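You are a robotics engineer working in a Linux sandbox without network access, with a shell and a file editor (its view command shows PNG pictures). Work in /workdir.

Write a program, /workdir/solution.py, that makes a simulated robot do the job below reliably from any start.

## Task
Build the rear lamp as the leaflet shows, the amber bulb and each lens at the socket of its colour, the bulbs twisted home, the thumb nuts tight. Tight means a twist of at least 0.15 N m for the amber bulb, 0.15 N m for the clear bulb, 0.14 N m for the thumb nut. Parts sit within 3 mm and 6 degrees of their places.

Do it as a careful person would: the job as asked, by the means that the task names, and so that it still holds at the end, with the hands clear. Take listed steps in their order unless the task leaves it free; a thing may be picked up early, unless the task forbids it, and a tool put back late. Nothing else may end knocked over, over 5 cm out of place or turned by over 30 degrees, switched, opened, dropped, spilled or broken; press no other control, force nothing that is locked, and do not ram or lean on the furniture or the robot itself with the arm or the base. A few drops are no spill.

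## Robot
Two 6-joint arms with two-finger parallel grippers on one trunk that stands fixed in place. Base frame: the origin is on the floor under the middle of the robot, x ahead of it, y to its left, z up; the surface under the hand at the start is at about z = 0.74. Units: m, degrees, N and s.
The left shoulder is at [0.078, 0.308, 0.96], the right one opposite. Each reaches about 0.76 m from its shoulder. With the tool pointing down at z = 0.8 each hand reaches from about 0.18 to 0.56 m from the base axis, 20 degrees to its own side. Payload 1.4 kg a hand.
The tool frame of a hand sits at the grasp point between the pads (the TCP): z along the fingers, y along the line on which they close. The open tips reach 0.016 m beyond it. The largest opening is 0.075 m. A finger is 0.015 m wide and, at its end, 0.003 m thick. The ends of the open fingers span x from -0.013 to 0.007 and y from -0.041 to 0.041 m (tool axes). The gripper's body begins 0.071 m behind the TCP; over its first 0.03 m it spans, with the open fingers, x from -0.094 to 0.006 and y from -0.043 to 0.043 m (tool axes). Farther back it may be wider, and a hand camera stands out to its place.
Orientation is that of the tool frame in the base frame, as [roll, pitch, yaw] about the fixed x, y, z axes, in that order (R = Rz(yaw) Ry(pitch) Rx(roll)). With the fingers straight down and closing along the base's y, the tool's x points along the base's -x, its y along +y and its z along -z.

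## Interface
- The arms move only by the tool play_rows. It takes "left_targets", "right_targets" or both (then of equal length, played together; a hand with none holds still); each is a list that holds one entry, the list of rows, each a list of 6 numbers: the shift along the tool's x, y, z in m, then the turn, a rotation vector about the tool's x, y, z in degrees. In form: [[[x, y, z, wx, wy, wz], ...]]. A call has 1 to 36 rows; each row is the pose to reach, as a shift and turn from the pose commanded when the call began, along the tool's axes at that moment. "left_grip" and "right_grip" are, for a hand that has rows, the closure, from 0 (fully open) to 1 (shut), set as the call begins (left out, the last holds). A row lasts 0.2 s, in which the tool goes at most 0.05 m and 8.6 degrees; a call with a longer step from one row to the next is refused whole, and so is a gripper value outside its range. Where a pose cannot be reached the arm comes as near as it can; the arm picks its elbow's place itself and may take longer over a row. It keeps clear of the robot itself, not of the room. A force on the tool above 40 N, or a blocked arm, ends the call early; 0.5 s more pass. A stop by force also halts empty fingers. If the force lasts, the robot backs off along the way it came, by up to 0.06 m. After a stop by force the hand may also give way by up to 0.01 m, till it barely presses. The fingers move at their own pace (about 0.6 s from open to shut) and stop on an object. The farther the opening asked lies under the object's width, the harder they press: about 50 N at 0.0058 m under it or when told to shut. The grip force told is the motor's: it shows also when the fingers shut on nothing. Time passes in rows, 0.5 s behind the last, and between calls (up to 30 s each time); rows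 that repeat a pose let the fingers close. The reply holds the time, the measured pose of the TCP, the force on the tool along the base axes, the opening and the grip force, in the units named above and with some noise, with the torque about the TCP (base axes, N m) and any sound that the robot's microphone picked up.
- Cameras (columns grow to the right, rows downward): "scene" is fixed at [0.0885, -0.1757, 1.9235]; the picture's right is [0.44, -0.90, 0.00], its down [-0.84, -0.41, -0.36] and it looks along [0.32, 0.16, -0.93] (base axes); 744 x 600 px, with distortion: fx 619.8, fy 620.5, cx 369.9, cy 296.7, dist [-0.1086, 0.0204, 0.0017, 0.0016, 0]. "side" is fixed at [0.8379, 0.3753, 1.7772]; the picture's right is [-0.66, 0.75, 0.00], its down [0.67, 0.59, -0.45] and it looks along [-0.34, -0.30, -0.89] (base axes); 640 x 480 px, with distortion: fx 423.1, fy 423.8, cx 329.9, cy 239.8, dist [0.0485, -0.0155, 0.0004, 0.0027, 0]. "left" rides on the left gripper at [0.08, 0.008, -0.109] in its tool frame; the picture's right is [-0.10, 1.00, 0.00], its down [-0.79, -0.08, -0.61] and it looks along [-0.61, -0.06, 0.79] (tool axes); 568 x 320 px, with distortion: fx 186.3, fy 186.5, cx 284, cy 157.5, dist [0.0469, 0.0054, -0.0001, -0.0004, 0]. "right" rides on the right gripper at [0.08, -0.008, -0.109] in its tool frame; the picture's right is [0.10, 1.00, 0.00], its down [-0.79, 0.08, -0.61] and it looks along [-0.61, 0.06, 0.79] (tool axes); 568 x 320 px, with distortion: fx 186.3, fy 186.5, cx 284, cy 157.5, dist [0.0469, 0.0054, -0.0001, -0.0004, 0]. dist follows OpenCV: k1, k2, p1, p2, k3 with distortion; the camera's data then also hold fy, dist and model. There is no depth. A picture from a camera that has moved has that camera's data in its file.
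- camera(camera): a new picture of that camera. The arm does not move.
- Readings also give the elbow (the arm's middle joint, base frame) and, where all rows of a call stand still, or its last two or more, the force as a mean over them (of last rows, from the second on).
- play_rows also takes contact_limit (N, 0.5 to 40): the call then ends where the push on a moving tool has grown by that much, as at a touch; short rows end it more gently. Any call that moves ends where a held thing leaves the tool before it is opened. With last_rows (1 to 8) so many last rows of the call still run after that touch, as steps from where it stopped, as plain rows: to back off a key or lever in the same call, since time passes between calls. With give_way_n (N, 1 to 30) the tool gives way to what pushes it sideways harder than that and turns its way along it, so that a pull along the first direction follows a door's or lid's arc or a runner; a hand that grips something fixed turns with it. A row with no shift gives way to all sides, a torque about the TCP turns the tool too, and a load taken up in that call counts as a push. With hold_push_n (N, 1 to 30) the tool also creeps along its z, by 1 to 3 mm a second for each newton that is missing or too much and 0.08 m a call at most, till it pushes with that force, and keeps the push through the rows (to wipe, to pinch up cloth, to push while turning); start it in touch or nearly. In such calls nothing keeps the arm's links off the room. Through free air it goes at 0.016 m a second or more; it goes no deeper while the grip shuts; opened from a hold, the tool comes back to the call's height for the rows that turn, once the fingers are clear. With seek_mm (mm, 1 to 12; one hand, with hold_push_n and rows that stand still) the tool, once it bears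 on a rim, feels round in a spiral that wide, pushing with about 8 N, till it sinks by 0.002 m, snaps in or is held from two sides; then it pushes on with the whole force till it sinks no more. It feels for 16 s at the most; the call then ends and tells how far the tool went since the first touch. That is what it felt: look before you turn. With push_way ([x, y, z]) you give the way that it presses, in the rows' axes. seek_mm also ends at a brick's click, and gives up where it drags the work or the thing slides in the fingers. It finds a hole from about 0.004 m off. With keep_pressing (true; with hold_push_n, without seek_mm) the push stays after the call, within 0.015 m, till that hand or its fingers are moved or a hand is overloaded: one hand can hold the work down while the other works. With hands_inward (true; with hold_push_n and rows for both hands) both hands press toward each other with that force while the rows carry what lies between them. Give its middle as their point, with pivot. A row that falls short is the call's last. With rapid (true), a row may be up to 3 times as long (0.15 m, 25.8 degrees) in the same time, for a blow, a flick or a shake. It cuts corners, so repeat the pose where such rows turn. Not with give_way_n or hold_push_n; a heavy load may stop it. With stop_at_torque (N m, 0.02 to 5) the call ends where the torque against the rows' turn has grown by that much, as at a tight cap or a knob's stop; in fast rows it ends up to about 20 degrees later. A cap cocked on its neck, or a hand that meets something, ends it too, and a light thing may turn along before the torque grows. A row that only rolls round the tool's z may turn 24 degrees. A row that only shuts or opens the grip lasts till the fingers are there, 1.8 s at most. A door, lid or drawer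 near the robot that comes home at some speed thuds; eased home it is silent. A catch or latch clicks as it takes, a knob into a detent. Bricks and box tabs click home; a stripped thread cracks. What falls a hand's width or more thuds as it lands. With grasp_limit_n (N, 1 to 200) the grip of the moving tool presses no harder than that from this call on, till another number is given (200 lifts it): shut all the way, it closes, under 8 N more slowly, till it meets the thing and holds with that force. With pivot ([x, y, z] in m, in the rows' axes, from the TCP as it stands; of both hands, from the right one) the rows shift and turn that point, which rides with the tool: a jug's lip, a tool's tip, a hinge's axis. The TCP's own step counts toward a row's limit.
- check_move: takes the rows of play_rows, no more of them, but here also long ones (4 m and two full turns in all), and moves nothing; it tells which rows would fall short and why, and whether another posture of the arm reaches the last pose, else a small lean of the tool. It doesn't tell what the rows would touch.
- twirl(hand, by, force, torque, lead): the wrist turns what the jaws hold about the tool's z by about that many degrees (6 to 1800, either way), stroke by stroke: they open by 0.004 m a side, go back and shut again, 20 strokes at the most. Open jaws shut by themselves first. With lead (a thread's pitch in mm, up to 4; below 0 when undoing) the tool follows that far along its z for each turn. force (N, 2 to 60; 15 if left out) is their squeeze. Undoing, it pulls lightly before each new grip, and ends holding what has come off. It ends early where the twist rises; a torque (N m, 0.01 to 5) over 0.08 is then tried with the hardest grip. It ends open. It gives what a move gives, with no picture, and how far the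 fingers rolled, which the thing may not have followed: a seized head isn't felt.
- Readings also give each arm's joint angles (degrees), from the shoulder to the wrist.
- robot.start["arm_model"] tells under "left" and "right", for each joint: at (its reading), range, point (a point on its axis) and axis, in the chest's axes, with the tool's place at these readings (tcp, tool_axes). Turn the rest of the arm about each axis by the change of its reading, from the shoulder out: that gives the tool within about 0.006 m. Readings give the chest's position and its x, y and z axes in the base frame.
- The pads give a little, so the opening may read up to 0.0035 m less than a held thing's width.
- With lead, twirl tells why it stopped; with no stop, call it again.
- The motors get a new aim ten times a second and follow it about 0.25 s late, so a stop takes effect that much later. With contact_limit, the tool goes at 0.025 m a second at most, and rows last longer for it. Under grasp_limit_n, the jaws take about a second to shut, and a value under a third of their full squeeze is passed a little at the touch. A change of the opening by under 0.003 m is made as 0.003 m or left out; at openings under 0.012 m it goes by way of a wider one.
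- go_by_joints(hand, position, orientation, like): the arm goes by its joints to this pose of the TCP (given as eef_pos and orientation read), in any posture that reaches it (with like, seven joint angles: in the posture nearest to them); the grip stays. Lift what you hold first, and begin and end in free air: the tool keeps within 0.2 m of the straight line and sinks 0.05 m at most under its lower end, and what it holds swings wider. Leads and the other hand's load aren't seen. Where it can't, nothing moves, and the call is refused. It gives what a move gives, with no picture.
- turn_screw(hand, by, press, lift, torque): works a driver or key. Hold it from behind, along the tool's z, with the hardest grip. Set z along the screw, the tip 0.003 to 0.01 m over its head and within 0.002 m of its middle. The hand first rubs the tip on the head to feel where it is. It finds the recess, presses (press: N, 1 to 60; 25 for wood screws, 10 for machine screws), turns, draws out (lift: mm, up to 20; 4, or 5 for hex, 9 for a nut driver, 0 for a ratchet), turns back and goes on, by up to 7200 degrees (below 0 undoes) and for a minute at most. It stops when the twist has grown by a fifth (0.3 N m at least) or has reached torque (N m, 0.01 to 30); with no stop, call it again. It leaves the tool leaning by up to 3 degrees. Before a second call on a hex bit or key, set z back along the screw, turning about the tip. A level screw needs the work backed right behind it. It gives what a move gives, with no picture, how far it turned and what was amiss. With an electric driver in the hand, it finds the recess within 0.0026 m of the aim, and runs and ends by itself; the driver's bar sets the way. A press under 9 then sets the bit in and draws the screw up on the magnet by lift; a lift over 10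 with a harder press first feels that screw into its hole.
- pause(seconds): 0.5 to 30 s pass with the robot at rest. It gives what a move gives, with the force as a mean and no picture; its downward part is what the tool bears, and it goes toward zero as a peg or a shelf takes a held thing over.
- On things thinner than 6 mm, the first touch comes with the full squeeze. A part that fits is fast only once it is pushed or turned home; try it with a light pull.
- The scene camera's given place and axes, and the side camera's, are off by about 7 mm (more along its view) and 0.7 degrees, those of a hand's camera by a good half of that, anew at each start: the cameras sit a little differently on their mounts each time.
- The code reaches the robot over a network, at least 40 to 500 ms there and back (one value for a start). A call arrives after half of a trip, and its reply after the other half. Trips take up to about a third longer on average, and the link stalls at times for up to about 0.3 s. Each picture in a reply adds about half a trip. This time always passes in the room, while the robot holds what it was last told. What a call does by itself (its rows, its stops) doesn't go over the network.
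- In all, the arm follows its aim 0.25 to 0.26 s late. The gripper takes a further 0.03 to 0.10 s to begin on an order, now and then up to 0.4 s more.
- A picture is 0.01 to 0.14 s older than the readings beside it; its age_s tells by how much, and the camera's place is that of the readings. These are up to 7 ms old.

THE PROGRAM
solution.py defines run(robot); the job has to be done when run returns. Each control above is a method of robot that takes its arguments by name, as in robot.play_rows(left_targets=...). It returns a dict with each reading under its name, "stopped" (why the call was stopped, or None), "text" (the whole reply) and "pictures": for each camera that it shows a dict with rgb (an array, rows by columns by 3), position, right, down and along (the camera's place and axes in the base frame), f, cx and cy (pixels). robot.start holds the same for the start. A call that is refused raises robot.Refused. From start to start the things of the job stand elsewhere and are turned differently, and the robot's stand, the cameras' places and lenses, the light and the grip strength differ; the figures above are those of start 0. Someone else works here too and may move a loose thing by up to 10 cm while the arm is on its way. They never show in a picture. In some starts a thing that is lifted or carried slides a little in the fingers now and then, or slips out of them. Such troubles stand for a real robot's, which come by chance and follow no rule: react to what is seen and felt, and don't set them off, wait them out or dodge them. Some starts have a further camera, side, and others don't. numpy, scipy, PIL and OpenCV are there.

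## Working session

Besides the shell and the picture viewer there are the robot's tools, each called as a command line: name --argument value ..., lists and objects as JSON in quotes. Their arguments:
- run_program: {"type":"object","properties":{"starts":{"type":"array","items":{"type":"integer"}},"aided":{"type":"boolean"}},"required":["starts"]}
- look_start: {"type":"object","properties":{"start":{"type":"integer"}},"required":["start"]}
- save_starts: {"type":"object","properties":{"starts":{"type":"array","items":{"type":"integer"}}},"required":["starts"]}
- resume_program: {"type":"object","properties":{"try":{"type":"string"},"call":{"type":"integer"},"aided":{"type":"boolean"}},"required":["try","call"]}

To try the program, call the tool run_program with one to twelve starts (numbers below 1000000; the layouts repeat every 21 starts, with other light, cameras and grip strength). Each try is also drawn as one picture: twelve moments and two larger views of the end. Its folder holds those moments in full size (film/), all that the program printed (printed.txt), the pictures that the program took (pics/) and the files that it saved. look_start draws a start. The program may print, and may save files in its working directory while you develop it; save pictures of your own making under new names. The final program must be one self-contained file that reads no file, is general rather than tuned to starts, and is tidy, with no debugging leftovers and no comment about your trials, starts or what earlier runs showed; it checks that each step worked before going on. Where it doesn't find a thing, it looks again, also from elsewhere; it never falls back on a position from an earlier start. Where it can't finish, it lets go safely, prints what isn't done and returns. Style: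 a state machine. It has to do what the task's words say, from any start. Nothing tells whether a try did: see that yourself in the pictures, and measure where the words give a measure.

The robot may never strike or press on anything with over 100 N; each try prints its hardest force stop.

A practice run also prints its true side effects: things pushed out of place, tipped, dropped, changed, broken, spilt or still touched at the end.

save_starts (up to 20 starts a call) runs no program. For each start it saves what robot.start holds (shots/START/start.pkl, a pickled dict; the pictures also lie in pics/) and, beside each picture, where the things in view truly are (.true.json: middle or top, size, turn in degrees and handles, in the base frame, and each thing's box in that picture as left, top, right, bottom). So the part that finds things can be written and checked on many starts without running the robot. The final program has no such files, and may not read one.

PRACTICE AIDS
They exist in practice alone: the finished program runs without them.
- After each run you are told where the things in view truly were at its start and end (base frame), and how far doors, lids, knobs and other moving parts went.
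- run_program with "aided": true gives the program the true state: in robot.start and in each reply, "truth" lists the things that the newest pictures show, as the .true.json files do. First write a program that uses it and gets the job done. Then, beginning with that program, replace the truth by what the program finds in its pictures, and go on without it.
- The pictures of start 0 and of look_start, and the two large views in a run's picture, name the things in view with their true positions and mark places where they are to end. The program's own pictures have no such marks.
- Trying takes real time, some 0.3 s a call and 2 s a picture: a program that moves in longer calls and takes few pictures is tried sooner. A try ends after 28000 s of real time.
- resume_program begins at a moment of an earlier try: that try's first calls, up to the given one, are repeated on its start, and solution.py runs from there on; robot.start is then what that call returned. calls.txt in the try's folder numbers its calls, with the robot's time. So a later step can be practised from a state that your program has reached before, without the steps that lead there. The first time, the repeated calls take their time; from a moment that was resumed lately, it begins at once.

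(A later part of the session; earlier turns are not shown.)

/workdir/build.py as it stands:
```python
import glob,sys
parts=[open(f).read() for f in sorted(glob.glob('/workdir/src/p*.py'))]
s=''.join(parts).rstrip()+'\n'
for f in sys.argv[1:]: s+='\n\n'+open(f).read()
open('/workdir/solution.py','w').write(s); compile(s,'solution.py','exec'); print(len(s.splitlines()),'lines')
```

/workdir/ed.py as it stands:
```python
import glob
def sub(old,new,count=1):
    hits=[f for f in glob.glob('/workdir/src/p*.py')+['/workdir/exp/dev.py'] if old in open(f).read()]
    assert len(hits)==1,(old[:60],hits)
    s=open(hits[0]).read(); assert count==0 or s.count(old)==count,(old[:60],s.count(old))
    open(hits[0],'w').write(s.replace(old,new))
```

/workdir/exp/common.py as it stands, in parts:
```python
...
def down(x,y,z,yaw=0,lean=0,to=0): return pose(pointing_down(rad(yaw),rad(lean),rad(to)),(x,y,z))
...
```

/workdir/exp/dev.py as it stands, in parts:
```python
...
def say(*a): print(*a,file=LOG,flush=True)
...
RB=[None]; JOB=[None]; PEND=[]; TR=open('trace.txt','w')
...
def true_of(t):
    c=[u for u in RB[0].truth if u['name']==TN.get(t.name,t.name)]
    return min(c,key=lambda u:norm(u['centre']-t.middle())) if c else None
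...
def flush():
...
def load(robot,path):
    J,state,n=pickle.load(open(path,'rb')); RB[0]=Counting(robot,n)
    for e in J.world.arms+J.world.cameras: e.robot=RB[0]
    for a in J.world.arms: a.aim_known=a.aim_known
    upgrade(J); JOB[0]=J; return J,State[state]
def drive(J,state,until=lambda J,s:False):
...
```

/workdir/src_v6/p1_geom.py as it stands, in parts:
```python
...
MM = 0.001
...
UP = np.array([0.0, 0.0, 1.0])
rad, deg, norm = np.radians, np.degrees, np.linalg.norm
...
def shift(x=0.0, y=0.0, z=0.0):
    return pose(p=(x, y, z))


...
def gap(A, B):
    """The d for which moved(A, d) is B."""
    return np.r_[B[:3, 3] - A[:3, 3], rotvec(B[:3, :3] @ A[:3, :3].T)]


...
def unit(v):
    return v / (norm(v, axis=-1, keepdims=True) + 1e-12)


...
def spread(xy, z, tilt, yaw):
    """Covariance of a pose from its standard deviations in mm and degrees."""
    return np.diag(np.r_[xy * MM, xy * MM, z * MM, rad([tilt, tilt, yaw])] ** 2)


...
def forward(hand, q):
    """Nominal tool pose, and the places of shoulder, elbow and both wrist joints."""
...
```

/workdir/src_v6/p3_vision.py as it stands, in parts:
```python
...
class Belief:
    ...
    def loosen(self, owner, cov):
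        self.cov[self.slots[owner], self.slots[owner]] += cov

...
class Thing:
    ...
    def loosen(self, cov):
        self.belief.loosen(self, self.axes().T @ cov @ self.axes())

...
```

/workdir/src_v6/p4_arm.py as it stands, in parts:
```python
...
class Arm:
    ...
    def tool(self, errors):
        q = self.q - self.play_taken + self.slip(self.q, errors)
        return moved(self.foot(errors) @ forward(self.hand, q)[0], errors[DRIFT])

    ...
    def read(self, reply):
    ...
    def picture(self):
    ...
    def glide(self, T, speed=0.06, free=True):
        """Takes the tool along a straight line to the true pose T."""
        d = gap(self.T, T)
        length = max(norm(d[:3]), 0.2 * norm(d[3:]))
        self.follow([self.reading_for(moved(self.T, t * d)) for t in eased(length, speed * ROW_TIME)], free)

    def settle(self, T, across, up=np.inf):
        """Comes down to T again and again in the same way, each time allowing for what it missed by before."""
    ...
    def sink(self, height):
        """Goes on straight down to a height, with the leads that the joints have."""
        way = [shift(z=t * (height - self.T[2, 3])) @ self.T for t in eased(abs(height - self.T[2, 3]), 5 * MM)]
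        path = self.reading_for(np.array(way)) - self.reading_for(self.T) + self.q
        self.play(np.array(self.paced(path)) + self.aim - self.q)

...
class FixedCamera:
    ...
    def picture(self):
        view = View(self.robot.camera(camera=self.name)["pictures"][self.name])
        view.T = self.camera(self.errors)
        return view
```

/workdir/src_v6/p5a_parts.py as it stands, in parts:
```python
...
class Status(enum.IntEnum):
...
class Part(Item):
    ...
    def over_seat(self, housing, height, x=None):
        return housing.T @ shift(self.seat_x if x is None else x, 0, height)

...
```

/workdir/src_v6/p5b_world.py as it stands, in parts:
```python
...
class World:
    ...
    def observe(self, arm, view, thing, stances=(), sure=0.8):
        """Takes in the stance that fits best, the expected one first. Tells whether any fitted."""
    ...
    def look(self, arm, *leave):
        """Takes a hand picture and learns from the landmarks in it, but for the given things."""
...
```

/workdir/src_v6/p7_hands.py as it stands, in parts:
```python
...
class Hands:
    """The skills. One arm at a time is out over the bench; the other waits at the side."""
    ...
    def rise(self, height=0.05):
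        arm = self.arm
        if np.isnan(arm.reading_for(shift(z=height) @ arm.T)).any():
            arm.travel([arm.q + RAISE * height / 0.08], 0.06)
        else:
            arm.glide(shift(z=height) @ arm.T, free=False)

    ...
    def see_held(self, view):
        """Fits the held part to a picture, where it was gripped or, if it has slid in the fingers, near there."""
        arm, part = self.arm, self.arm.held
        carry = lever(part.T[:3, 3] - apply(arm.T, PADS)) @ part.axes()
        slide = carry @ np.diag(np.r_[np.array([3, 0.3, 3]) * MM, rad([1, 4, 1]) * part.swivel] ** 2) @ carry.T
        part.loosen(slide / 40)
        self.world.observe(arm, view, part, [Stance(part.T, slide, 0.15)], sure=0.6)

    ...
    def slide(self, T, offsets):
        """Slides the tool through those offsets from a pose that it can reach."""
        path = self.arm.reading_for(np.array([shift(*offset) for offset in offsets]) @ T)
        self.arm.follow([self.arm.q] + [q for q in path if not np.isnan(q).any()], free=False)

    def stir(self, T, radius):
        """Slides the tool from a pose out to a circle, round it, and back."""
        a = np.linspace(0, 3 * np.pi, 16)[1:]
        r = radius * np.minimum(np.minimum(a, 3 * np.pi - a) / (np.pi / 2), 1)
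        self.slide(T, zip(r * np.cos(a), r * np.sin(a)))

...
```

```bash
cd /workdir && cat src/p8_job.py
```

```text
# ---------------------------------------------------------------- the job as a state machine

State = enum.Enum("State", "START CALIBRATE SURVEY INSPECT CHOOSE HAUL FETCH FIT CHECK TURN RECOVER FINISH GIVE_UP END")


class Job:
    """Each state is the method of its name, and returns the next state."""
    MOST_STEPS, MOST_SETBACKS, MOST_PULLS = 600, 24, 9

    def __init__(self, robot):
        self.world = w = World(robot)
        self.hands = Hands(w)
        self.steps = [w.reflectors, w.bulbs, [w.seal], w.lenses, [w.bezel], w.nuts]
        self.parts = [part for step in self.steps for part in step]
        self.item, self.calibrated, self.housing_placed = None, False, False
        self.count, self.setbacks, self.pulls, self.fits_left = 0, 0, 0, 0

    def run(self):
        state = State.START
        while state is not State.END:
            state = self.step(state)

    def step(self, state):
        self.count += 1
        if state in (State.CHOOSE, State.SURVEY) and self.count > self.MOST_STEPS:
            return State.GIVE_UP
        try:
            return getattr(self, state.name.lower())()
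        except (Trouble, self.world.arms[0].robot.Refused) as trouble:
            print(f"{state.name.lower()}: {trouble}")
            self.setbacks += 1
            return State.RECOVER if self.setbacks <= self.MOST_SETBACKS else State.GIVE_UP

    def start(self):
        for arm in self.world.arms:
            self.hands.park(arm)
            if not any(self.world.learn_mount(arm) for _ in range(2)):
                print(f"the {arm.hand} camera's mount is taken as given")
        return State.CALIBRATE

    def calibrate(self):
        """Both hands look at the long parts from several sides, which tells how their joints are off."""
        w, hands = self.world, self.hands
        hands.park()
        long = [w.housing, w.seal, w.bezel]
        for camera in w.cameras:
            if any(item.status == Status.LOST for item in long):
                w.survey(camera)
        for arm in w.arms:
            seen = sorted((t for t in long if t.status > Status.LOST), key=lambda t: norm(t.middle() - ARM_BASE[arm.hand]))
            hits = 0
            for item in sorted(seen[:2], key=lambda t: t is w.bezel):
                for distance, turn in ((0.16, 0), (0.12, rad(40) * SIDE[arm.hand] * (-1) ** hits)):
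                    hands.view(item.middle(), distance, turn, [arm])
                    hits += w.observe(arm, w.picture(arm), item)
            if hits < 2:
                for item in long:
                    item.status = Status.LOST
                raise Trouble(f"the {arm.hand} camera did not find the long parts")
        w.rests = {plate: Rest(w.belief, plate) for plate in (w.seal, w.bezel) if plate.status > Status.LOST}
        self.calibrated = True
        hands.park()
        w.survey(w.cameras[0])
        return State.SURVEY

    def survey(self):
        """Looks for what is lost: with the fixed cameras, then with the hands from all over the bench."""
        w, hands = self.world, self.hands

        def missing():
            return any(item.status == Status.LOST for item in [w.housing] + self.parts)

        for camera in w.cameras:
            if missing():
                hands.park()
                w.survey(camera)
        front, right, left = w.edges
        for y, x in itertools.product(np.linspace(left - 0.15, right + 0.15, 4), (front + 0.1, front + 0.3)):
            if missing():
                hands.view(np.array([x, y, BENCH]), 0.2)
                w.look(hands.arm)
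                w.survey(hands.arm)
        if missing():
            w.false_hits.clear()
        return State.CHOOSE

    def inspect(self):
        """Takes a close look at a thing whose place is known only roughly, and at others like it nearby."""
        w, hands, item = self.world, self.hands, self.item
        for turn in np.roll(rad([0, 50, -50]), self.setbacks):
            hands.view(item.middle(), 0.06 + item.shape.radius / 2, turn)
            view = w.look(hands.arm)
            for other in [item] + [t for t in w.small_parts if t is not item]:
                if other is item or (other.status == Status.SPOTTED and view.shows(other.cloud()).all()
                                     and norm(other.middle() - view.T[:3, 3]) < 0.24):
                    w.identify(hands.arm, view, other)
            if item.status >= Status.KNOWN and (item is not w.housing or item.sockets):
                return State.CHOOSE
        w.dismiss(item)
        return State.SURVEY

    def choose(self):
        """Picks the first thing that is still to do, in the leaflet's order."""
        w = self.world
        if not self.calibrated:
            return State.CALIBRATE
        unsure = [item for item in [w.housing] + self.parts if item.status == Status.SPOTTED]
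        if unsure:
            hand = (self.hands.arm or w.arms[0]).T[:3, 3]
            self.item = min(unsure, key=lambda item: (item is not w.housing, norm(item.middle() - hand)))
            return State.INSPECT
        step = next((step for step in self.steps if any(part.status < Status.DONE for part in step)), None)
        if step is None:
            return State.FINISH
        self.item = max((part for part in step if part.status < Status.DONE), key=lambda part: part.status)
        if Status.LOST in (w.housing.status, self.item.status):
            self.setbacks += 3
            return State.SURVEY if self.setbacks <= self.MOST_SETBACKS else State.GIVE_UP
        if self.item.status == Status.SEATED and not self.item.most_turn:
            return State.CHECK
        if not self.housing_placed:
            return State.HAUL
        return State.TURN if self.item.status == Status.SEATED else State.FETCH

    def haul(self):
        """Makes one step of bringing the long parts within easy reach: draws a plate nearer, clears a small part
        away, or pulls at a stud."""
        haul = Haul(self.world)
        for plate, holds in haul.plates:
            if min((hold[0] for hold in holds), default=np.inf) > 7.5 + plate.moves and plate.moves < 6 and not plate.fallen:
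                plate.moves += 1
                self.hands.draw_near(plate)
                return State.CHOOSE
        way, blockers = haul.plan()
        if not way or self.pulls >= self.MOST_PULLS:
            self.housing_placed = True
            return State.CHOOSE
        swept = [at_places(HOUSING.cloud * 1.15, passed).reshape(-1, 3) for _, _, passed in way]
        if not blockers:
            self.pulls += 1
            self.hands.pull(*way[0][:2])
        elif not any(self.move_away(part, swept) for part in blockers):
            raise Trouble("the way of the housing cannot be cleared")
        return State.CHOOSE

    def move_away(self, part, keep_out=(), goal=None, onward=HOPELESS, lenient=False):
        way = Planner(self.world, part, lenient=lenient).relay(part, goal, keep_out, onward)
        if way and self.hands.pick_up(part, way):
            part.moves += 1
            self.hands.set_down(way.goal)
        return way is not None

    def fetch(self):
        """Picks up the handiest part of this step, or first puts it where it is handier. One that has strayed onto
        the housing goes first."""
        w = self.world
        loose = [part for step in self.steps if self.item in step for part in step if part.status == Status.KNOWN]
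        astray = [part for part in loose if w.housing.is_under(part)]
        tasks = [(part, x, part.at_release(w.housing, x)) for part in astray or loose for x in w.seats(part)]
        for lenient in (False, True):
            best, limit = None, HOPELESS
            for part, x, goal in tasks:
                way = Planner(w, part, lenient=lenient).transfer(part, goal, limit)
                if way:
                    best, limit = (part, x, way), way.cost
            if best:
                self.item, self.item.seat_x, way = best
                onward = way.cost - 4 - 3 * self.item.moves
                if onward > 3 and self.move_away(self.item, (), way.goal, onward, lenient):
                    return State.CHOOSE
                self.fits_left = 2 * self.hands.pick_up(self.item, way)
                return State.FIT if self.fits_left else State.CHOOSE
            if (any(self.move_away(part, (), goal, lenient=lenient) for part, _, goal in tasks)
                    or not lenient and any(self.clear_for(*task) for task in tasks)
                    or any(self.move_away(part, lenient=lenient) for part in loose if part.is_toppled() and part.moves < 6)):
                return State.CHOOSE
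        self.housing_placed, self.item.status, self.setbacks = False, Status.SPOTTED, self.setbacks + 3
        raise Trouble(f"there is no way to bring the {self.item.name} to its seat")

    def clear_for(self, part, _, goal):
        """Moves a small part away that keeps the hand from this one, or from its seat."""
        w = self.world
        others = [t for t in w.small_parts if t is not part and t.status == Status.KNOWN]
        planner = Planner(w, part, *others)
        way = planner.transfer(part, goal) or planner.relay(part, goal)
        if way is None:
            return False
        hand = apply(part.T @ way.spin @ way.grip.tool, gripper_cloud(round(part.opening / MM)))
        keep_out = [hand[hand[:, 2] < BENCH + 0.07], part.cloud(), apply(way.goal, part.shape.cloud * 2)]
        floor = Floor(keep_out)
        near = sorted(others, key=lambda t: floor.room(t.cloud()).min())
        return any(self.move_away(t, keep_out) for t in near if floor.room(t.cloud()).min() < 0.02)

    def fit(self):
        self.fits_left -= 1
        self.hands.fit([(0, 0), (-1, 0), (1, 0)] if self.fits_left else [(0, 0), (0, 1), (0, -1), (-2, 0), (2, 0)])
        self.fits_left = 0
        return State.CHOOSE

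    def check(self):
        """Looks whether a part that was let go sits in its seat; a plate, or a part that hangs, is rubbed in."""
        w, hands, part = self.world, self.hands, self.item
        for turn in rad([0, 40, -40]):
            hands.view(part.middle(), 0.06 + part.shape.radius / 3, turn, hands.arm and [hands.arm])
            w.housing.loosen(spread(0.5, 0.02, 0.02, 0.2))
            view = w.look(hands.arm, w.housing)
            w.identify(hands.arm, view, w.housing)
            seated = w.sight(hands.arm, view, part)
            astray = w.sight(hands.arm, view, part, Stance(part.T, spread(3, 8, 6, 2), 0))
            sits = seated.good(max(0.55, astray.fit - 0.2 if part.pressed else astray.fit - 0.15))
            sits = sits and part.distance_to(seated.T) < SEAT_TOLERANCE
            hangs = astray.good(max(0.65, seated.fit)) and SEAT_TOLERANCE < part.distance_to(astray.T) < 0.035
            hangs = hangs and gap(part.T, astray.T)[2] > -4 * MM
            if sits and (part.pressed or not isinstance(part, Plate)):
                w.take_in(hands.arm, view, part, seated)
                w.tick_off(part)
                return State.CHOOSE
            if part.may_be_rubbed() and (sits or hangs):
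                part.nudges += 1
                part.pressed = hands.rub_in(part, astray.T if hangs else part.T)
                w.housing.loosen(spread(2, 0.02, 0.02, 1))
                return State.CHECK
        w.doubt(part)
        raise Trouble(f"the {part.name} is not seated")

    def turn(self):
        w, part = self.world, self.item
        stroke = Planner(w, part).stroke(part, pose(p=part.over_seat(w.housing, 0)[:3, 3]))
        if stroke is None:
            self.housing_placed = False
            raise Trouble(f"no hand can turn the {part.name}")
        self.hands.turn_home(part, *stroke)
        return State.CHOOSE

    def recover(self):
        """Frees the hand and lifts it. What it held is put down, or is looked for where it fell."""
        w, hands, arm = self.world, self.hands, self.hands.arm
        if arm:
            w.mishaps.append((arm, arm.T))
            if w.housing.status == Status.KNOWN and norm(arm.T[:3, 3] - w.housing.middle()) < 0.18:
                w.housing.status = Status.SPOTTED
            if not (arm.held and hands.still_holds()):
                self.fits_left = 0
                arm.open(min(arm.width + 14 * MM, OPENING))
            if arm.T[2, 3] < BENCH + 0.13:
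                hands.rise()
            if arm.held:
                hands.see_held(w.look(arm))
                if self.fits_left > 0:
                    return State.FIT
                hands.put_aside()
        w.housing.loosen(spread(2, 0.02, 0.02, 1))
        return State.SURVEY if self.calibrated else State.CHOOSE

    def finish(self):
        self.hands.park()
        print("The lamp is built.")
        return State.END

    def give_up(self):
        arm = self.hands.arm
        for action in (self.recover, lambda: arm and arm.open(OPENING), self.hands.park):
            try:
                action()
            except (Trouble, self.world.arms[0].robot.Refused) as trouble:
                print(f"give up: {trouble}")
        print("Not done:", ", ".join(part.name for part in self.parts if part.status < Status.DONE))
        return State.END


def run(robot):
    Job(robot).run()
```

```bash
cd /workdir && grep -n "^NUT\|^STUD" -A1 src/p2_shapes.py; cat > exp/y.py <<'EOF'
def truth_miss():
    T=RB[0].truth; J=JOB[0]; part=J.hands.arm.held
    n=true_of(part); b=[u for u in T if u['name']=='chrome bezel']
    if not n or not b: return ''
    y=rad(b[0]['yaw']); d=(np.array(n['centre'])-b[0]['centre'])*1e3
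    return f"true r {norm(d[:2]):.1f} across {d[1]*np.cos(y)-d[0]*np.sin(y):.1f} z {n['centre'][2]} tilt {n['tilt']} bez {b[0]['centre'][:2]} {b[0]['yaw']}"
def experiment(self,part,tool):
    arm,w=self.arm,self.world; housing=w.housing
    for k,(off,how) in enumerate([((0,0),'seek'),((0,0),'light'),((2,0),'seek'),((2,0),'light'),((-3,2),'seek'),((-3,2),'light'),((-5,0),'seek'),((-5,0),'light'),((-2,-3),'seek'),((-2,-3),'light')]):
        o=shift(*np.array(off)*MM)
        arm.glide(o@tool(part.hover),0.04); view=w.look(arm,housing); w.observe(arm,view,housing); self.see_held(view); housing.loosen(spread(0.7,.02,.02,.3))
        arm.settle(o@tool(part.hover),0.9*MM)
        probe=o@tool(44*MM); arm.sink(probe[2,3])
        w.picture(arm); say('EXP',k,off,how,'sunk',gap(probe,arm.T)[:3]*1e3,truth_miss())
        if how=='seek':
            Rr=forward(arm.hand,arm.aim)[0][:3,:3]
            way=arm.T[:3,:3].T@-UP
            r=arm.robot.play_rows(**{f'{arm.hand}_targets':[[[0]*6]*2]},hold_push_n=6,seek_mm=6,push_way=[float(v) for v in way])
            arm.read(r); arm.aim_known=False
            w.picture(arm); say('EXP    ',r['stopped'],'|',r['text'][:330].replace('\n',' '))
            say('EXP    after',gap(probe,arm.T)[:3]*1e3,truth_miss())
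        else:
            centre=shift(z=gap(probe,arm.T)[2]-2*MM)@probe
            for r in (4,7):
                self.stir(centre,r*MM); w.picture(arm); say('EXP    stir',r,gap(probe,arm.T)[:3]*1e3,truth_miss())
        centre=shift(z=-2*MM)@arm.T
        side=unit(arm.T[:3,1]*(1,1,0)); before=arm.T
        for sg in (1,-1):
            self.slide(centre,[side*sg*s*MM for s in (0,3,6,8,8)])
            w.picture(arm); say('EXP      drag',gap(before,arm.T)[:3]@side*1e3,gap(before,arm.T)[2]*1e3,truth_miss())
        self.slide(centre,[(0,0)]*2)
        self.rise(0.012)
    raise SystemExit
def run(robot):
    J,state=load(robot,CK); Hands.feel_in=experiment
    try: drive(J,state)
    except SystemExit: flush()
CK='/workdir/runs/070_start36/ck_651.pkl'
EOF
python3 build.py exp/dev.py exp/y.py
```

```text
141:STUD = Lathe([(3, 33), (3, 47.5), (2, 49)], BRIGHT)
142-GLAND = Slab(16, 14, 2, 20)
--
156:NUT = Lathe([(7.8, 0), (7.8, 2.95), (9.7, 3), (9.7, 13), (8.5, 14)], DARK)
157-# What shows reliably of these shapes in the lamp, and once the seal is on.
2866 lines
```

resume_program --try "runs/070_start36" --call 651 --aided true

```text
start 36: the program ran to its end; ended at 1498 s after 164 calls; force stops 0; side effects: lamp nut is still touched; picture: runs/072_start36/film.png
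truly, at the start (base frame, m): lamp housing middle [0.463, 0.107, 0.764], turned 117.0 degrees; reflector bowl middle [0.513, 0.578, 0.76], turned -85.0 degrees; amber lens middle [0.484, -0.357, 0.759], turned -118.0 degrees; reflector bowl middle [0.486, 0.442, 0.76], turned -107.0 degrees; red lens middle [0.478, -0.131, 0.759], turned -121.0 degrees; reflector bowl middle [0.661, 0.042, 0.756], turned -123.0 degrees; clear lens middle [0.538, -0.251, 0.759], turned 165.0 degrees; blue seal middle [0.668, 0.393, 0.758], turned -102.0 degrees; chrome bezel middle [0.671, -0.201, 0.76], turned -94.0 degrees; amber bulb middle [0.433, 0.376, 0.769], turned -90.0 degrees; clear bulb middle [0.373, 0.369, 0.751], turned -29.0 degrees; clear bulb middle [0.383, 0.451, 0.751], turned 48.0 degrees; thumb nut middle [0.396, -0.113, 0.747], turned -129.0 degrees; thumb nut middle [0.384, -0.16, 0.747], turned 89.0 degrees; bulb block middle [0.433, 0.376, 0.748], turned -90.0 degrees; reflector block middle [0.538, 0.439, 0.747], turned -95.0 degrees
truly, at the end (base frame, m): lamp housing middle [0.413, 0.072, 0.764], turned 95.0 degrees; amber lens middle [0.427, -0.002, 0.791], turned -49.0 degrees; red lens middle [0.42, 0.072, 0.791], turned -93.0 degrees; clear lens middle [0.413, 0.146, 0.791], turned -142.0 degrees; blue seal middle [0.421, 0.072, 0.771], turned -85.0 degrees; chrome bezel middle [0.421, 0.073, 0.779], turned -85.0 degrees; thumb nut middle [0.409, 0.206, 0.806], turned 91.0 degrees; thumb nut middle [0.432, -0.065, 0.789], turned 83.0 degrees; bulb block middle [0.433, 0.376, 0.748], turned -90.0 degrees; reflector block middle [0.538, 0.439, 0.747], turned -95.0 degrees; seal rest middle [0.668, 0.393, 0.748], turned -102.0 degrees
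```

```bash
cd /workdir && grep EXP runs/072_start36/log.txt | cut -c1-420
```

```text
EXP 0 (0, 0) seek sunk [-0.8  0.6  3.4] true r 138.4 across -1.3 z 0.795 tilt 1 bez [0.424, 0.073] -86.0
EXP     None | time_s: 1241.6 left_eef_pos: [0.4134, 0.2122, 0.8053] left_orientation: [178.7, -12.5, -124.4] left_contact_force: [2.4, -0.2, 6.2] left_mean force: [-0.81, 2.62, 7.7] left_moment: [0.17, 0.15, 0.03] left_grip_width: 0.0184 left_gripper_force: 25.5 left_joint angles: [3.5, 41.2, 0.0, 92.8, 53.6, 79.9, 58.3] left_elbow: [0.2539, 
EXP    after [-2.1  1.1  0.4] true r 137.4 across -1.4 z 0.795 tilt 0 bez [0.424, 0.073] -86.0
EXP      drag 0.307901577069539 -0.149878810188242 true r 137.4 across -1.4 z 0.795 tilt 0 bez [0.424, 0.073] -86.0
EXP      drag -0.9286613411266069 -0.15735452702414499 true r 137.4 across -1.4 z 0.795 tilt 0 bez [0.424, 0.073] -86.0
EXP 1 (0, 0) light sunk [ 0.6 -0.3  2.4] true r 136.3 across 0.5 z 0.796 tilt 1 bez [0.424, 0.073] -86.0
EXP    stir 4 [-0.6 -1.6  2.6] true r 136.3 across 0.5 z 0.796 tilt 1 bez [0.424, 0.073] -86.0
EXP    stir 7 [-2.7  0.4  1.1] true r 137.5 across -2.4 z 0.795 tilt 0 bez [0.424, 0.074] -86.0
EXP      drag 1.4781271899577486 -0.41755250831865265 true r 137.5 across -2.4 z 0.795 tilt 0 bez [0.424, 0.074] -86.0
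EXP      drag -0.25776718628791123 0.4936858692247137 true r 137.4 across -1.4 z 0.795 tilt 1 bez [0.424, 0.074] -86.0
EXP 2 (2, 0) seek sunk [1.8 0.4 2. ] true r 136.2 across 4.9 z 0.796 tilt 1 bez [0.424, 0.074] -85.0
EXP     None | time_s: 1299.8 left_eef_pos: [0.4167, 0.2138, 0.805] left_orientation: [-179.7, -14.5, -124.4] left_contact_force: [0.3, -2.4, 5.0] left_mean force: [0.28, 0.97, 7.79] left_moment: [0.01, -0.01, 0.07] left_grip_width: 0.0184 left_gripper_force: 27.3 left_joint angles: [2.3, 41.9, 0.0, 92.4, 53.3, 77.6, 57.1] left_elbow: [0.256, 
EXP    after [0.4 3.8 0.4] true r 137.2 across 4.0 z 0.796 tilt 4 bez [0.424, 0.073] -85.0
EXP      drag 0.12330685708253177 0.7515052341035 true r 137.3 across 3.0 z 0.796 tilt 5 bez [0.424, 0.073] -85.0
EXP      drag -1.8931165940384185 0.8655783436645192 true r 138.2 across 4.1 z 0.796 tilt 3 bez [0.424, 0.073] -85.0
EXP 3 (2, 0) light sunk [ 0.8 -0.2  1.9] true r 136.2 across 3.9 z 0.796 tilt 1 bez [0.424, 0.073] -85.0
EXP    stir 4 [ 0.1 -1.6  1.8] true r 135.2 across 3.8 z 0.796 tilt 0 bez [0.424, 0.073] -85.0
EXP    stir 7 [0.1 0.4 1. ] true r 137.2 across 4.0 z 0.796 tilt 1 bez [0.424, 0.073] -85.0
EXP      drag 2.9515018355587417 0.41348718899336667 true r 138.4 across 2.1 z 0.796 tilt 2 bez [0.424, 0.073] -85.0
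EXP      drag -2.732735840149023 0.3935808213414438 true r 134.1 across 5.7 z 0.796 tilt 1 bez [0.424, 0.073] -85.0
EXP 4 (-3, 2) seek sunk [0.5 0.1 2.1] true r 140.5 across 0.2 z 0.796 tilt 1 bez [0.424, 0.073] -85.0
EXP     None | time_s: 1360.4 left_eef_pos: [0.4125, 0.2104, 0.8028] left_orientation: [177.8, -12.6, -123.7] left_contact_force: [4.6, 4.9, 8.6] left_mean force: [-0.18, 2.03, 7.76] left_moment: [0.01, 0.11, -0.08] left_grip_width: 0.0184 left_gripper_force: 27.6 left_joint angles: [3.9, 41.8, 0.0, 92.5, 54.0, 80.2, 59.2] left_elbow: [0.2549,
EXP    after [ 0.5 -2.  -0.2] true r 137.5 across -0.0 z 0.795 tilt 0 bez [0.423, 0.074] -85.0
EXP      drag 1.7986157653154913 -0.1310637831707373 true r 137.5 across -0.0 z 0.795 tilt 0 bez [0.423, 0.074] -85.0
EXP      drag 0.17817322748364736 -0.46692168968254233 true r 137.5 across -0.0 z 0.795 tilt 0 bez [0.424, 0.074] -85.0
EXP 5 (-3, 2) light sunk [ 6.   0.5 12.1] true r 137.2 across 5.0 z 0.807 tilt 1 bez [0.423, 0.074] -85.0
EXP    stir 4 [-0.2  1.9  7.3] true r 139.6 across -0.8 z 0.802 tilt 0 bez [0.423, 0.074] -85.0
EXP    stir 7 [-2.2  1.3  7.6] true r 140.8 across -2.7 z 0.802 tilt 1 bez [0.423, 0.074] -85.0
EXP      drag 3.5335902966102095 -3.789240922907444 true r 141.2 across -5.7 z 0.798 tilt 1 bez [0.423, 0.074] -85.0
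EXP      drag -7.328794833438532 -2.036205676517633 true r 136.2 across 3.9 z 0.8 tilt 1 bez [0.423, 0.074] -85.0
EXP 6 (-5, 0) seek sunk [ 1.8 -0.7  1.2] true r 134.6 across -1.3 z 0.796 tilt 1 bez [0.422, 0.074] -85.0
EXP     None | time_s: 1413.8 left_eef_pos: [0.4118, 0.2131, 0.802] left_orientation: [178.3, -15.3, -123.9] left_contact_force: [-1.6, -1.0, 8.0] left_mean force: [-0.52, 0.52, 7.62] left_moment: [-0.03, -0.19, -0.04] left_grip_width: 0.0184 left_gripper_force: 27.1 left_joint angles: [2.5, 43.0, 0.0, 91.6, 54.9, 77.9, 57.4] left_elbow: [0.26
EXP    after [ 3.7  2.9 -1.1] true r 137.5 across -0.0 z 0.795 tilt 0 bez [0.422, 0.074] -85.0
EXP      drag 1.5009290738735857 0.52392712563476 true r 137.5 across -0.0 z 0.795 tilt 0 bez [0.422, 0.074] -85.0
EXP      drag 0.18661059345340222 0.30665019946285454 true r 137.5 across -0.0 z 0.795 tilt 0 bez [0.422, 0.074] -85.0
EXP 7 (-5, 0) light sunk [ 2.5  1.1 -0. ] true r 137.5 across -0.0 z 0.795 tilt 0 bez [0.422, 0.074] -85.0
EXP    stir 4 [ 1.6  0.3 -0.5] true r 137.4 across 1.0 z 0.795 tilt 0 bez [0.421, 0.074] -85.0
EXP    stir 7 [ 1.9  0.5 -1.1] true r 137.5 across -0.0 z 0.795 tilt 0 bez [0.422, 0.074] -85.0
EXP      drag 1.0080055790821285 -0.1749056832266449 true r 137.5 across -0.0 z 0.795 tilt 0 bez [0.422, 0.074] -85.0
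EXP      drag -0.7652391974150571 0.039517022844881566 true r 137.5 across -0.0 z 0.795 tilt 0 bez [0.422, 0.074] -85.0
EXP 8 (-2, -3) seek sunk [0.9 0.2 0.3] true r 131.5 across -0.5 z 0.796 tilt 0 bez [0.421, 0.074] -85.0
EXP     None | time_s: 1467.5 left_eef_pos: [0.4085, 0.2084, 0.8017] left_orientation: [-179.9, -13.5, -123.7] left_contact_force: [2.2, -2.9, 5.7] left_mean force: [0.23, 0.74, 7.72] left_moment: [0.04, 0.0, 0.05] left_grip_width: 0.0184 left_gripper_force: 27.6 left_joint angles: [3.4, 40.2, 0.0, 96.0, 50.7, 78.3, 59.0] left_elbow: [0.25, 0.
EXP    after [-0.9  2.5 -0.6] true r 132.6 across -1.4 z 0.796 tilt 3 bez [0.421, 0.073] -85.0
EXP      drag 2.5536663379283406 0.4649136684077293 true r 135.0 across -4.3 z 0.796 tilt 4 bez [0.421, 0.073] -85.0
EXP      drag -4.77649053368914 0.8179113289641382 true r 131.4 across 1.5 z 0.796 tilt 2 bez [0.421, 0.073] -85.0
EXP 9 (-2, -3) light sunk [ 2.  -0.3  0.8] true r 132.5 across 0.5 z 0.796 tilt 1 bez [0.421, 0.073] -85.0
EXP    stir 4 [-1.6 -3.1  0.2] true r 129.8 across -2.7 z 0.796 tilt 0 bez [0.421, 0.073] -85.0
EXP    stir 7 [-0.1  3.6 -1.1] true r 137.5 across -0.0 z 0.795 tilt 0 bez [0.421, 0.073] -85.0
EXP      drag 0.949982648643014 -0.0596249856583686 true r 137.5 across -0.0 z 0.795 tilt 0 bez [0.421, 0.073] -85.0
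EXP      drag -0.35435400517293114 -0.019581386491718256 true r 137.5 across -0.0 z 0.795 tilt 0 bez [0.421, 0.073] -85.0
```

```bash
cd /workdir && python3 - <<'EOF'
from ed import sub
sub('''        enter = self.hook_in if isinstance(part, Reflector) else self.feel_in
''','''        enter = {Reflector: self.hook_in, Nut: self.thread_on}.get(type(part), self.feel_in)
''')
sub('''            self.rise(part.hover - part.mouth)
''','''            self.rise(part.hover - part.mouth + 8 * MM)
''')
sub('''        """Sinks the hovering part a little past the mouth of its seat, and stirs it there while it is caught.
        A nut sinks too little on its stud to feel that, so it is always stirred, and then looked at."""
        arm, is_nut = self.arm, isinstance(part, Nut)
''','''        """Sinks the hovering part a little past the mouth of its seat, and stirs it there while it is caught."""
        arm = self.arm
''')
sub('''                if is_nut or gap(probe, arm.T)[2] > 3.5 * MM:
                    self.stir(centre, radius)
            if is_nut:
                self.see_held(self.world.look(arm))
                miss = gap(part.over_seat(self.world.housing, part.aim), part.T)
                part.misses += 1
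                return norm(miss[:2]) < (1.3 + 0.2 * min(part.misses, 5)) * MM and 0 < miss[2] < 8 * MM
''','''                if gap(probe, arm.T)[2] > 3.5 * MM:
                    self.stir(centre, radius)
''')
sub('''    def hook_in(self, part, tool):
''','''    def thread_on(self, nut, tool):
        """A nut sinks too little on its stud to feel that. It is stirred lightly on the stud's tip, until it is
        held there from all sides."""
        arm, probe = self.arm, tool(nut.aim)
        arm.settle(tool(nut.hover), 0.9 * MM)
        arm.sink(probe[2, 3])
        for radius in (5 * MM, 7 * MM, 9 * MM):
            self.stir(shift(z=gap(probe, arm.T)[2] - 2 * MM) @ probe, radius)
            if not -3 * MM < gap(probe, arm.T)[2] < 9 * MM:
                break
            if all(self.leeway(axis) < 3 * MM for axis in (1, 0)):
                return True
        return False

    def leeway(self, axis):
        """How far the tool follows, when it is drawn to and fro along one of its axes, pressing lightly down."""
        arm, ends = self.arm, []
        centre, way = shift(z=-2 * MM) @ arm.T, unit(arm.T[:3, axis] * (1, 1, 0))
        for sign in (1, -1):
            self.slide(centre, np.outer((0, 3, 6, 8, 8), way * sign * MM))
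            ends.append(arm.T[:3, 3] @ way)
        return ends[0] - ends[1]

    def hook_in(self, part, tool):
''')
sub('''part.status, part.nudges, part.misses, part.fumbles, part.pressed = Status.KNOWN, 0, 0, 0, False''','''part.status, part.nudges, part.fumbles, part.pressed = Status.KNOWN, 0, 0, False''')
sub('''    nudges, misses, fumbles, moves = 0, 0, 0, 0''','''    nudges, fumbles, moves = 0, 0, 0''')
sub('''    in_hand, probes, catch = spread(1.5, 0.4, 0.7, 0.7), (44 * MM,), 1 * MM''','''    in_hand = spread(1.5, 0.4, 0.7, 0.7)''')
EOF
grep -n "misses\|feel_in" exp/dev.py src/*.py; cat > exp/y.py <<'EOF'
def truth_miss():
    T=RB[0].truth; J=JOB[0]; part=J.hands.arm.held
    n=true_of(part); b=[u for u in T if u['name']=='chrome bezel']
    if not n or not b: return ''
    y=rad(b[0]['yaw']); d=(np.array(n['centre'])-b[0]['centre'])*1e3
    return f"true r {norm(d[:2]):.1f} across {d[1]*np.cos(y)-d[0]*np.sin(y):.1f} z {n['centre'][2]} tilt {n['tilt']} bez {b[0]['centre'][:2]} {b[0]['yaw']}"
_leeway=Hands.leeway; _thread=Hands.thread_on
def leeway(self,axis):
    r=_leeway(self,axis); self.world.picture(self.arm); say('EXP    leeway',axis,'%.1f'%(r*1e3),truth_miss()); return r
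Hands.leeway=leeway
def experiment(self,part,tool):
    arm,w=self.arm,self.world; housing=w.housing
    for k,off in enumerate([(0,0),(2,0),(-3,2),(-6,0),(-2,-3),(0,3),(-3,5),(-8,0),(-3,0),(1,-3),(3,2),(-5,-4)]):
        o=shift(*np.array(off)*MM)
        arm.glide(o@tool(part.hover),0.04); view=w.look(arm,housing); w.observe(arm,view,housing); self.see_held(view); housing.loosen(spread(0.7,.02,.02,.3))
        say('EXP',k,off,truth_miss())
        r=_thread(self,part,lambda h:o@tool(h))
        say('EXP  ->',r,'dz %.1f'%(gap(tool(part.aim),arm.T)[2]*1e3))
        self.rise(0.015)
    raise SystemExit
def run(robot):
    J,state=load(robot,CK); Hands.thread_on=experiment
    try: drive(J,state)
    except SystemExit: flush()
CK='/workdir/runs/070_start36/ck_651.pkl'
EOF
python3 build.py exp/dev.py exp/y.py
```

```text
src/p7_hands.py:188:        enter = {Reflector: self.hook_in, Nut: self.thread_on}.get(type(part), self.feel_in)
src/p7_hands.py:205:    def feel_in(self, part, tool):
2870 lines
```

resume_program --try "runs/070_start36" --call 651 --aided true

```text
start 36: the program ran to its end; ended at 1518 s after 186 calls; force stops 0; side effects: lamp nut is still touched; picture: runs/073_start36/film.png
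truly, at the start (base frame, m): lamp housing middle [0.463, 0.107, 0.764], turned 117.0 degrees; reflector bowl middle [0.513, 0.578, 0.76], turned -85.0 degrees; amber lens middle [0.484, -0.357, 0.759], turned -118.0 degrees; reflector bowl middle [0.486, 0.442, 0.76], turned -107.0 degrees; red lens middle [0.478, -0.131, 0.759], turned -121.0 degrees; reflector bowl middle [0.661, 0.042, 0.756], turned -123.0 degrees; clear lens middle [0.538, -0.251, 0.759], turned 165.0 degrees; blue seal middle [0.668, 0.393, 0.758], turned -102.0 degrees; chrome bezel middle [0.671, -0.201, 0.76], turned -94.0 degrees; amber bulb middle [0.433, 0.376, 0.769], turned -90.0 degrees; clear bulb middle [0.373, 0.369, 0.751], turned -29.0 degrees; clear bulb middle [0.383, 0.451, 0.751], turned 48.0 degrees; thumb nut middle [0.396, -0.113, 0.747], turned -129.0 degrees; thumb nut middle [0.384, -0.16, 0.747], turned 89.0 degrees; bulb block middle [0.433, 0.376, 0.748], turned -90.0 degrees; reflector block middle [0.538, 0.439, 0.747], turned -95.0 degrees
truly, at the end (base frame, m): lamp housing middle [0.42, 0.084, 0.764], turned 94.0 degrees; amber lens middle [0.432, 0.011, 0.791], turned -53.0 degrees; red lens middle [0.428, 0.084, 0.791], turned -96.0 degrees; clear lens middle [0.422, 0.159, 0.791], turned -142.0 degrees; blue seal middle [0.427, 0.084, 0.771], turned -86.0 degrees; chrome bezel middle [0.428, 0.084, 0.779], turned -86.0 degrees; thumb nut middle [0.423, 0.209, 0.817], turned 90.0 degrees; thumb nut middle [0.436, -0.054, 0.789], turned 81.0 degrees; bulb block middle [0.433, 0.376, 0.748], turned -90.0 degrees; reflector block middle [0.538, 0.439, 0.747], turned -95.0 degrees; seal rest middle [0.668, 0.393, 0.748], turned -102.0 degrees
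```

```bash
cd /workdir && grep EXP runs/073_start36/log.txt | cut -c1-200
```

```text
EXP 0 (0, 0) true r 137.3 across 0.6 z 0.805 tilt 1 bez [0.424, 0.073] -86.0
EXP    leeway 1 8.0 true r 131.0 across 9.1 z 0.794 tilt 0 bez [0.424, 0.073] -86.0
EXP    leeway 1 5.9 true r 132.0 across 11.2 z 0.792 tilt 1 bez [0.424, 0.073] -86.0
EXP    leeway 1 7.1 true r 128.2 across 16.9 z 0.791 tilt 2 bez [0.423, 0.073] -86.0
EXP  -> False dz -1.6
EXP 1 (2, 0) true r 135.2 across 2.4 z 0.8 tilt 1 bez [0.423, 0.073] -86.0
EXP    leeway 1 9.1 true r 133.1 across 13.3 z 0.795 tilt 0 bez [0.423, 0.073] -86.0
EXP    leeway 1 5.1 true r 139.1 across 13.7 z 0.789 tilt 1 bez [0.423, 0.073] -86.0
EXP  -> False dz -3.3
EXP 2 (-3, 2) true r 139.5 across -2.3 z 0.8 tilt 2 bez [0.423, 0.073] -86.0
EXP    leeway 1 2.4 true r 137.4 across 1.0 z 0.795 tilt 1 bez [0.423, 0.074] -85.0
EXP    leeway 0 2.1 true r 137.5 across -0.0 z 0.795 tilt 0 bez [0.423, 0.074] -85.0
EXP  -> True dz 3.2
EXP 3 (-6, 0) true r 136.9 across -6.5 z 0.802 tilt 2 bez [0.425, 0.074] -86.0
EXP    leeway 1 2.5 true r 137.4 across -0.4 z 0.795 tilt 1 bez [0.425, 0.074] -86.0
EXP    leeway 0 1.7 true r 137.4 across -0.4 z 0.795 tilt 0 bez [0.425, 0.074] -86.0
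EXP  -> True dz 3.2
EXP 4 (-2, -3) true r 133.3 across 0.3 z 0.802 tilt 1 bez [0.425, 0.074] -86.0
EXP    leeway 1 2.2 true r 137.4 across -0.4 z 0.796 tilt 1 bez [0.426, 0.074] -86.0
EXP    leeway 0 2.0 true r 137.4 across -0.4 z 0.795 tilt 0 bez [0.425, 0.074] -86.0
EXP  -> True dz 3.7
EXP 5 (0, 3) true r 140.2 across 0.3 z 0.801 tilt 2 bez [0.426, 0.074] -87.0
EXP    leeway 1 2.1 true r 138.2 across 0.2 z 0.795 tilt 0 bez [0.428, 0.075] -87.0
EXP    leeway 0 1.5 true r 138.2 across -0.8 z 0.795 tilt 0 bez [0.428, 0.075] -87.0
EXP  -> True dz 3.2
EXP 6 (-3, 5) true r 142.4 across -2.6 z 0.802 tilt 2 bez [0.428, 0.075] -87.0
EXP    leeway 1 1.9 true r 137.1 across 1.2 z 0.795 tilt 0 bez [0.429, 0.076] -87.0
EXP    leeway 0 1.6 true r 137.1 across 1.2 z 0.795 tilt 0 bez [0.429, 0.076] -87.0
EXP  -> True dz 2.0
EXP 7 (-8, 0) true r 138.3 across 0.6 z 0.795 tilt 0 bez [0.426, 0.077] -86.0
EXP    leeway 1 2.0 true r 137.5 across -2.4 z 0.795 tilt 0 bez [0.425, 0.08] -86.0
EXP    leeway 0 1.7 true r 138.5 across -2.3 z 0.795 tilt 0 bez [0.425, 0.079] -86.0
EXP  -> True dz 2.0
EXP 8 (-3, 0) true r 138.4 across -0.3 z 0.796 tilt 0 bez [0.425, 0.08] -86.0
EXP    leeway 1 1.5 true r 137.4 across -1.4 z 0.795 tilt 0 bez [0.427, 0.081] -86.0
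EXP    leeway 0 1.9 true r 137.4 across -1.4 z 0.795 tilt 0 bez [0.427, 0.081] -86.0
EXP  -> True dz 2.2
EXP 9 (1, -3) true r 137.4 across -0.4 z 0.798 tilt 1 bez [0.428, 0.082] -86.0
EXP    leeway 1 13.2 true r 121.0 across 6.3 z 0.796 tilt 0 bez [0.43, 0.083] -87.0
EXP    leeway 1 12.3 true r 122.0 across 4.4 z 0.794 tilt 0 bez [0.43, 0.083] -87.0
EXP    leeway 1 10.5 true r 125.0 across 9.5 z 0.795 tilt 1 bez [0.43, 0.083] -87.0
EXP  -> False dz 2.1
EXP 10 (3, 2) true r 134.0 across 4.0 z 0.808 tilt 1 bez [0.43, 0.083] -87.0
EXP    leeway 1 3.0 true r 138.2 across 0.2 z 0.796 tilt 1 bez [0.431, 0.083] -87.0
EXP    leeway 0 2.5 true r 138.2 across -0.8 z 0.795 tilt 1 bez [0.431, 0.083] -87.0
EXP  -> True dz 2.9
EXP 11 (-5, -4) true r 137.4 across -2.8 z 0.798 tilt 1 bez [0.429, 0.084] -87.0
EXP    leeway 1 8.5 true r 129.2 across 2.0 z 0.796 tilt 1 bez [0.427, 0.084] -86.0
EXP    leeway 1 12.6 true r 123.2 across 1.6 z 0.794 tilt 1 bez [0.428, 0.084] -86.0
EXP    leeway 1 7.8 true r 130.2 across 1.1 z 0.796 tilt 1 bez [0.428, 0.084] -86.0
EXP  -> False dz 3.2
```

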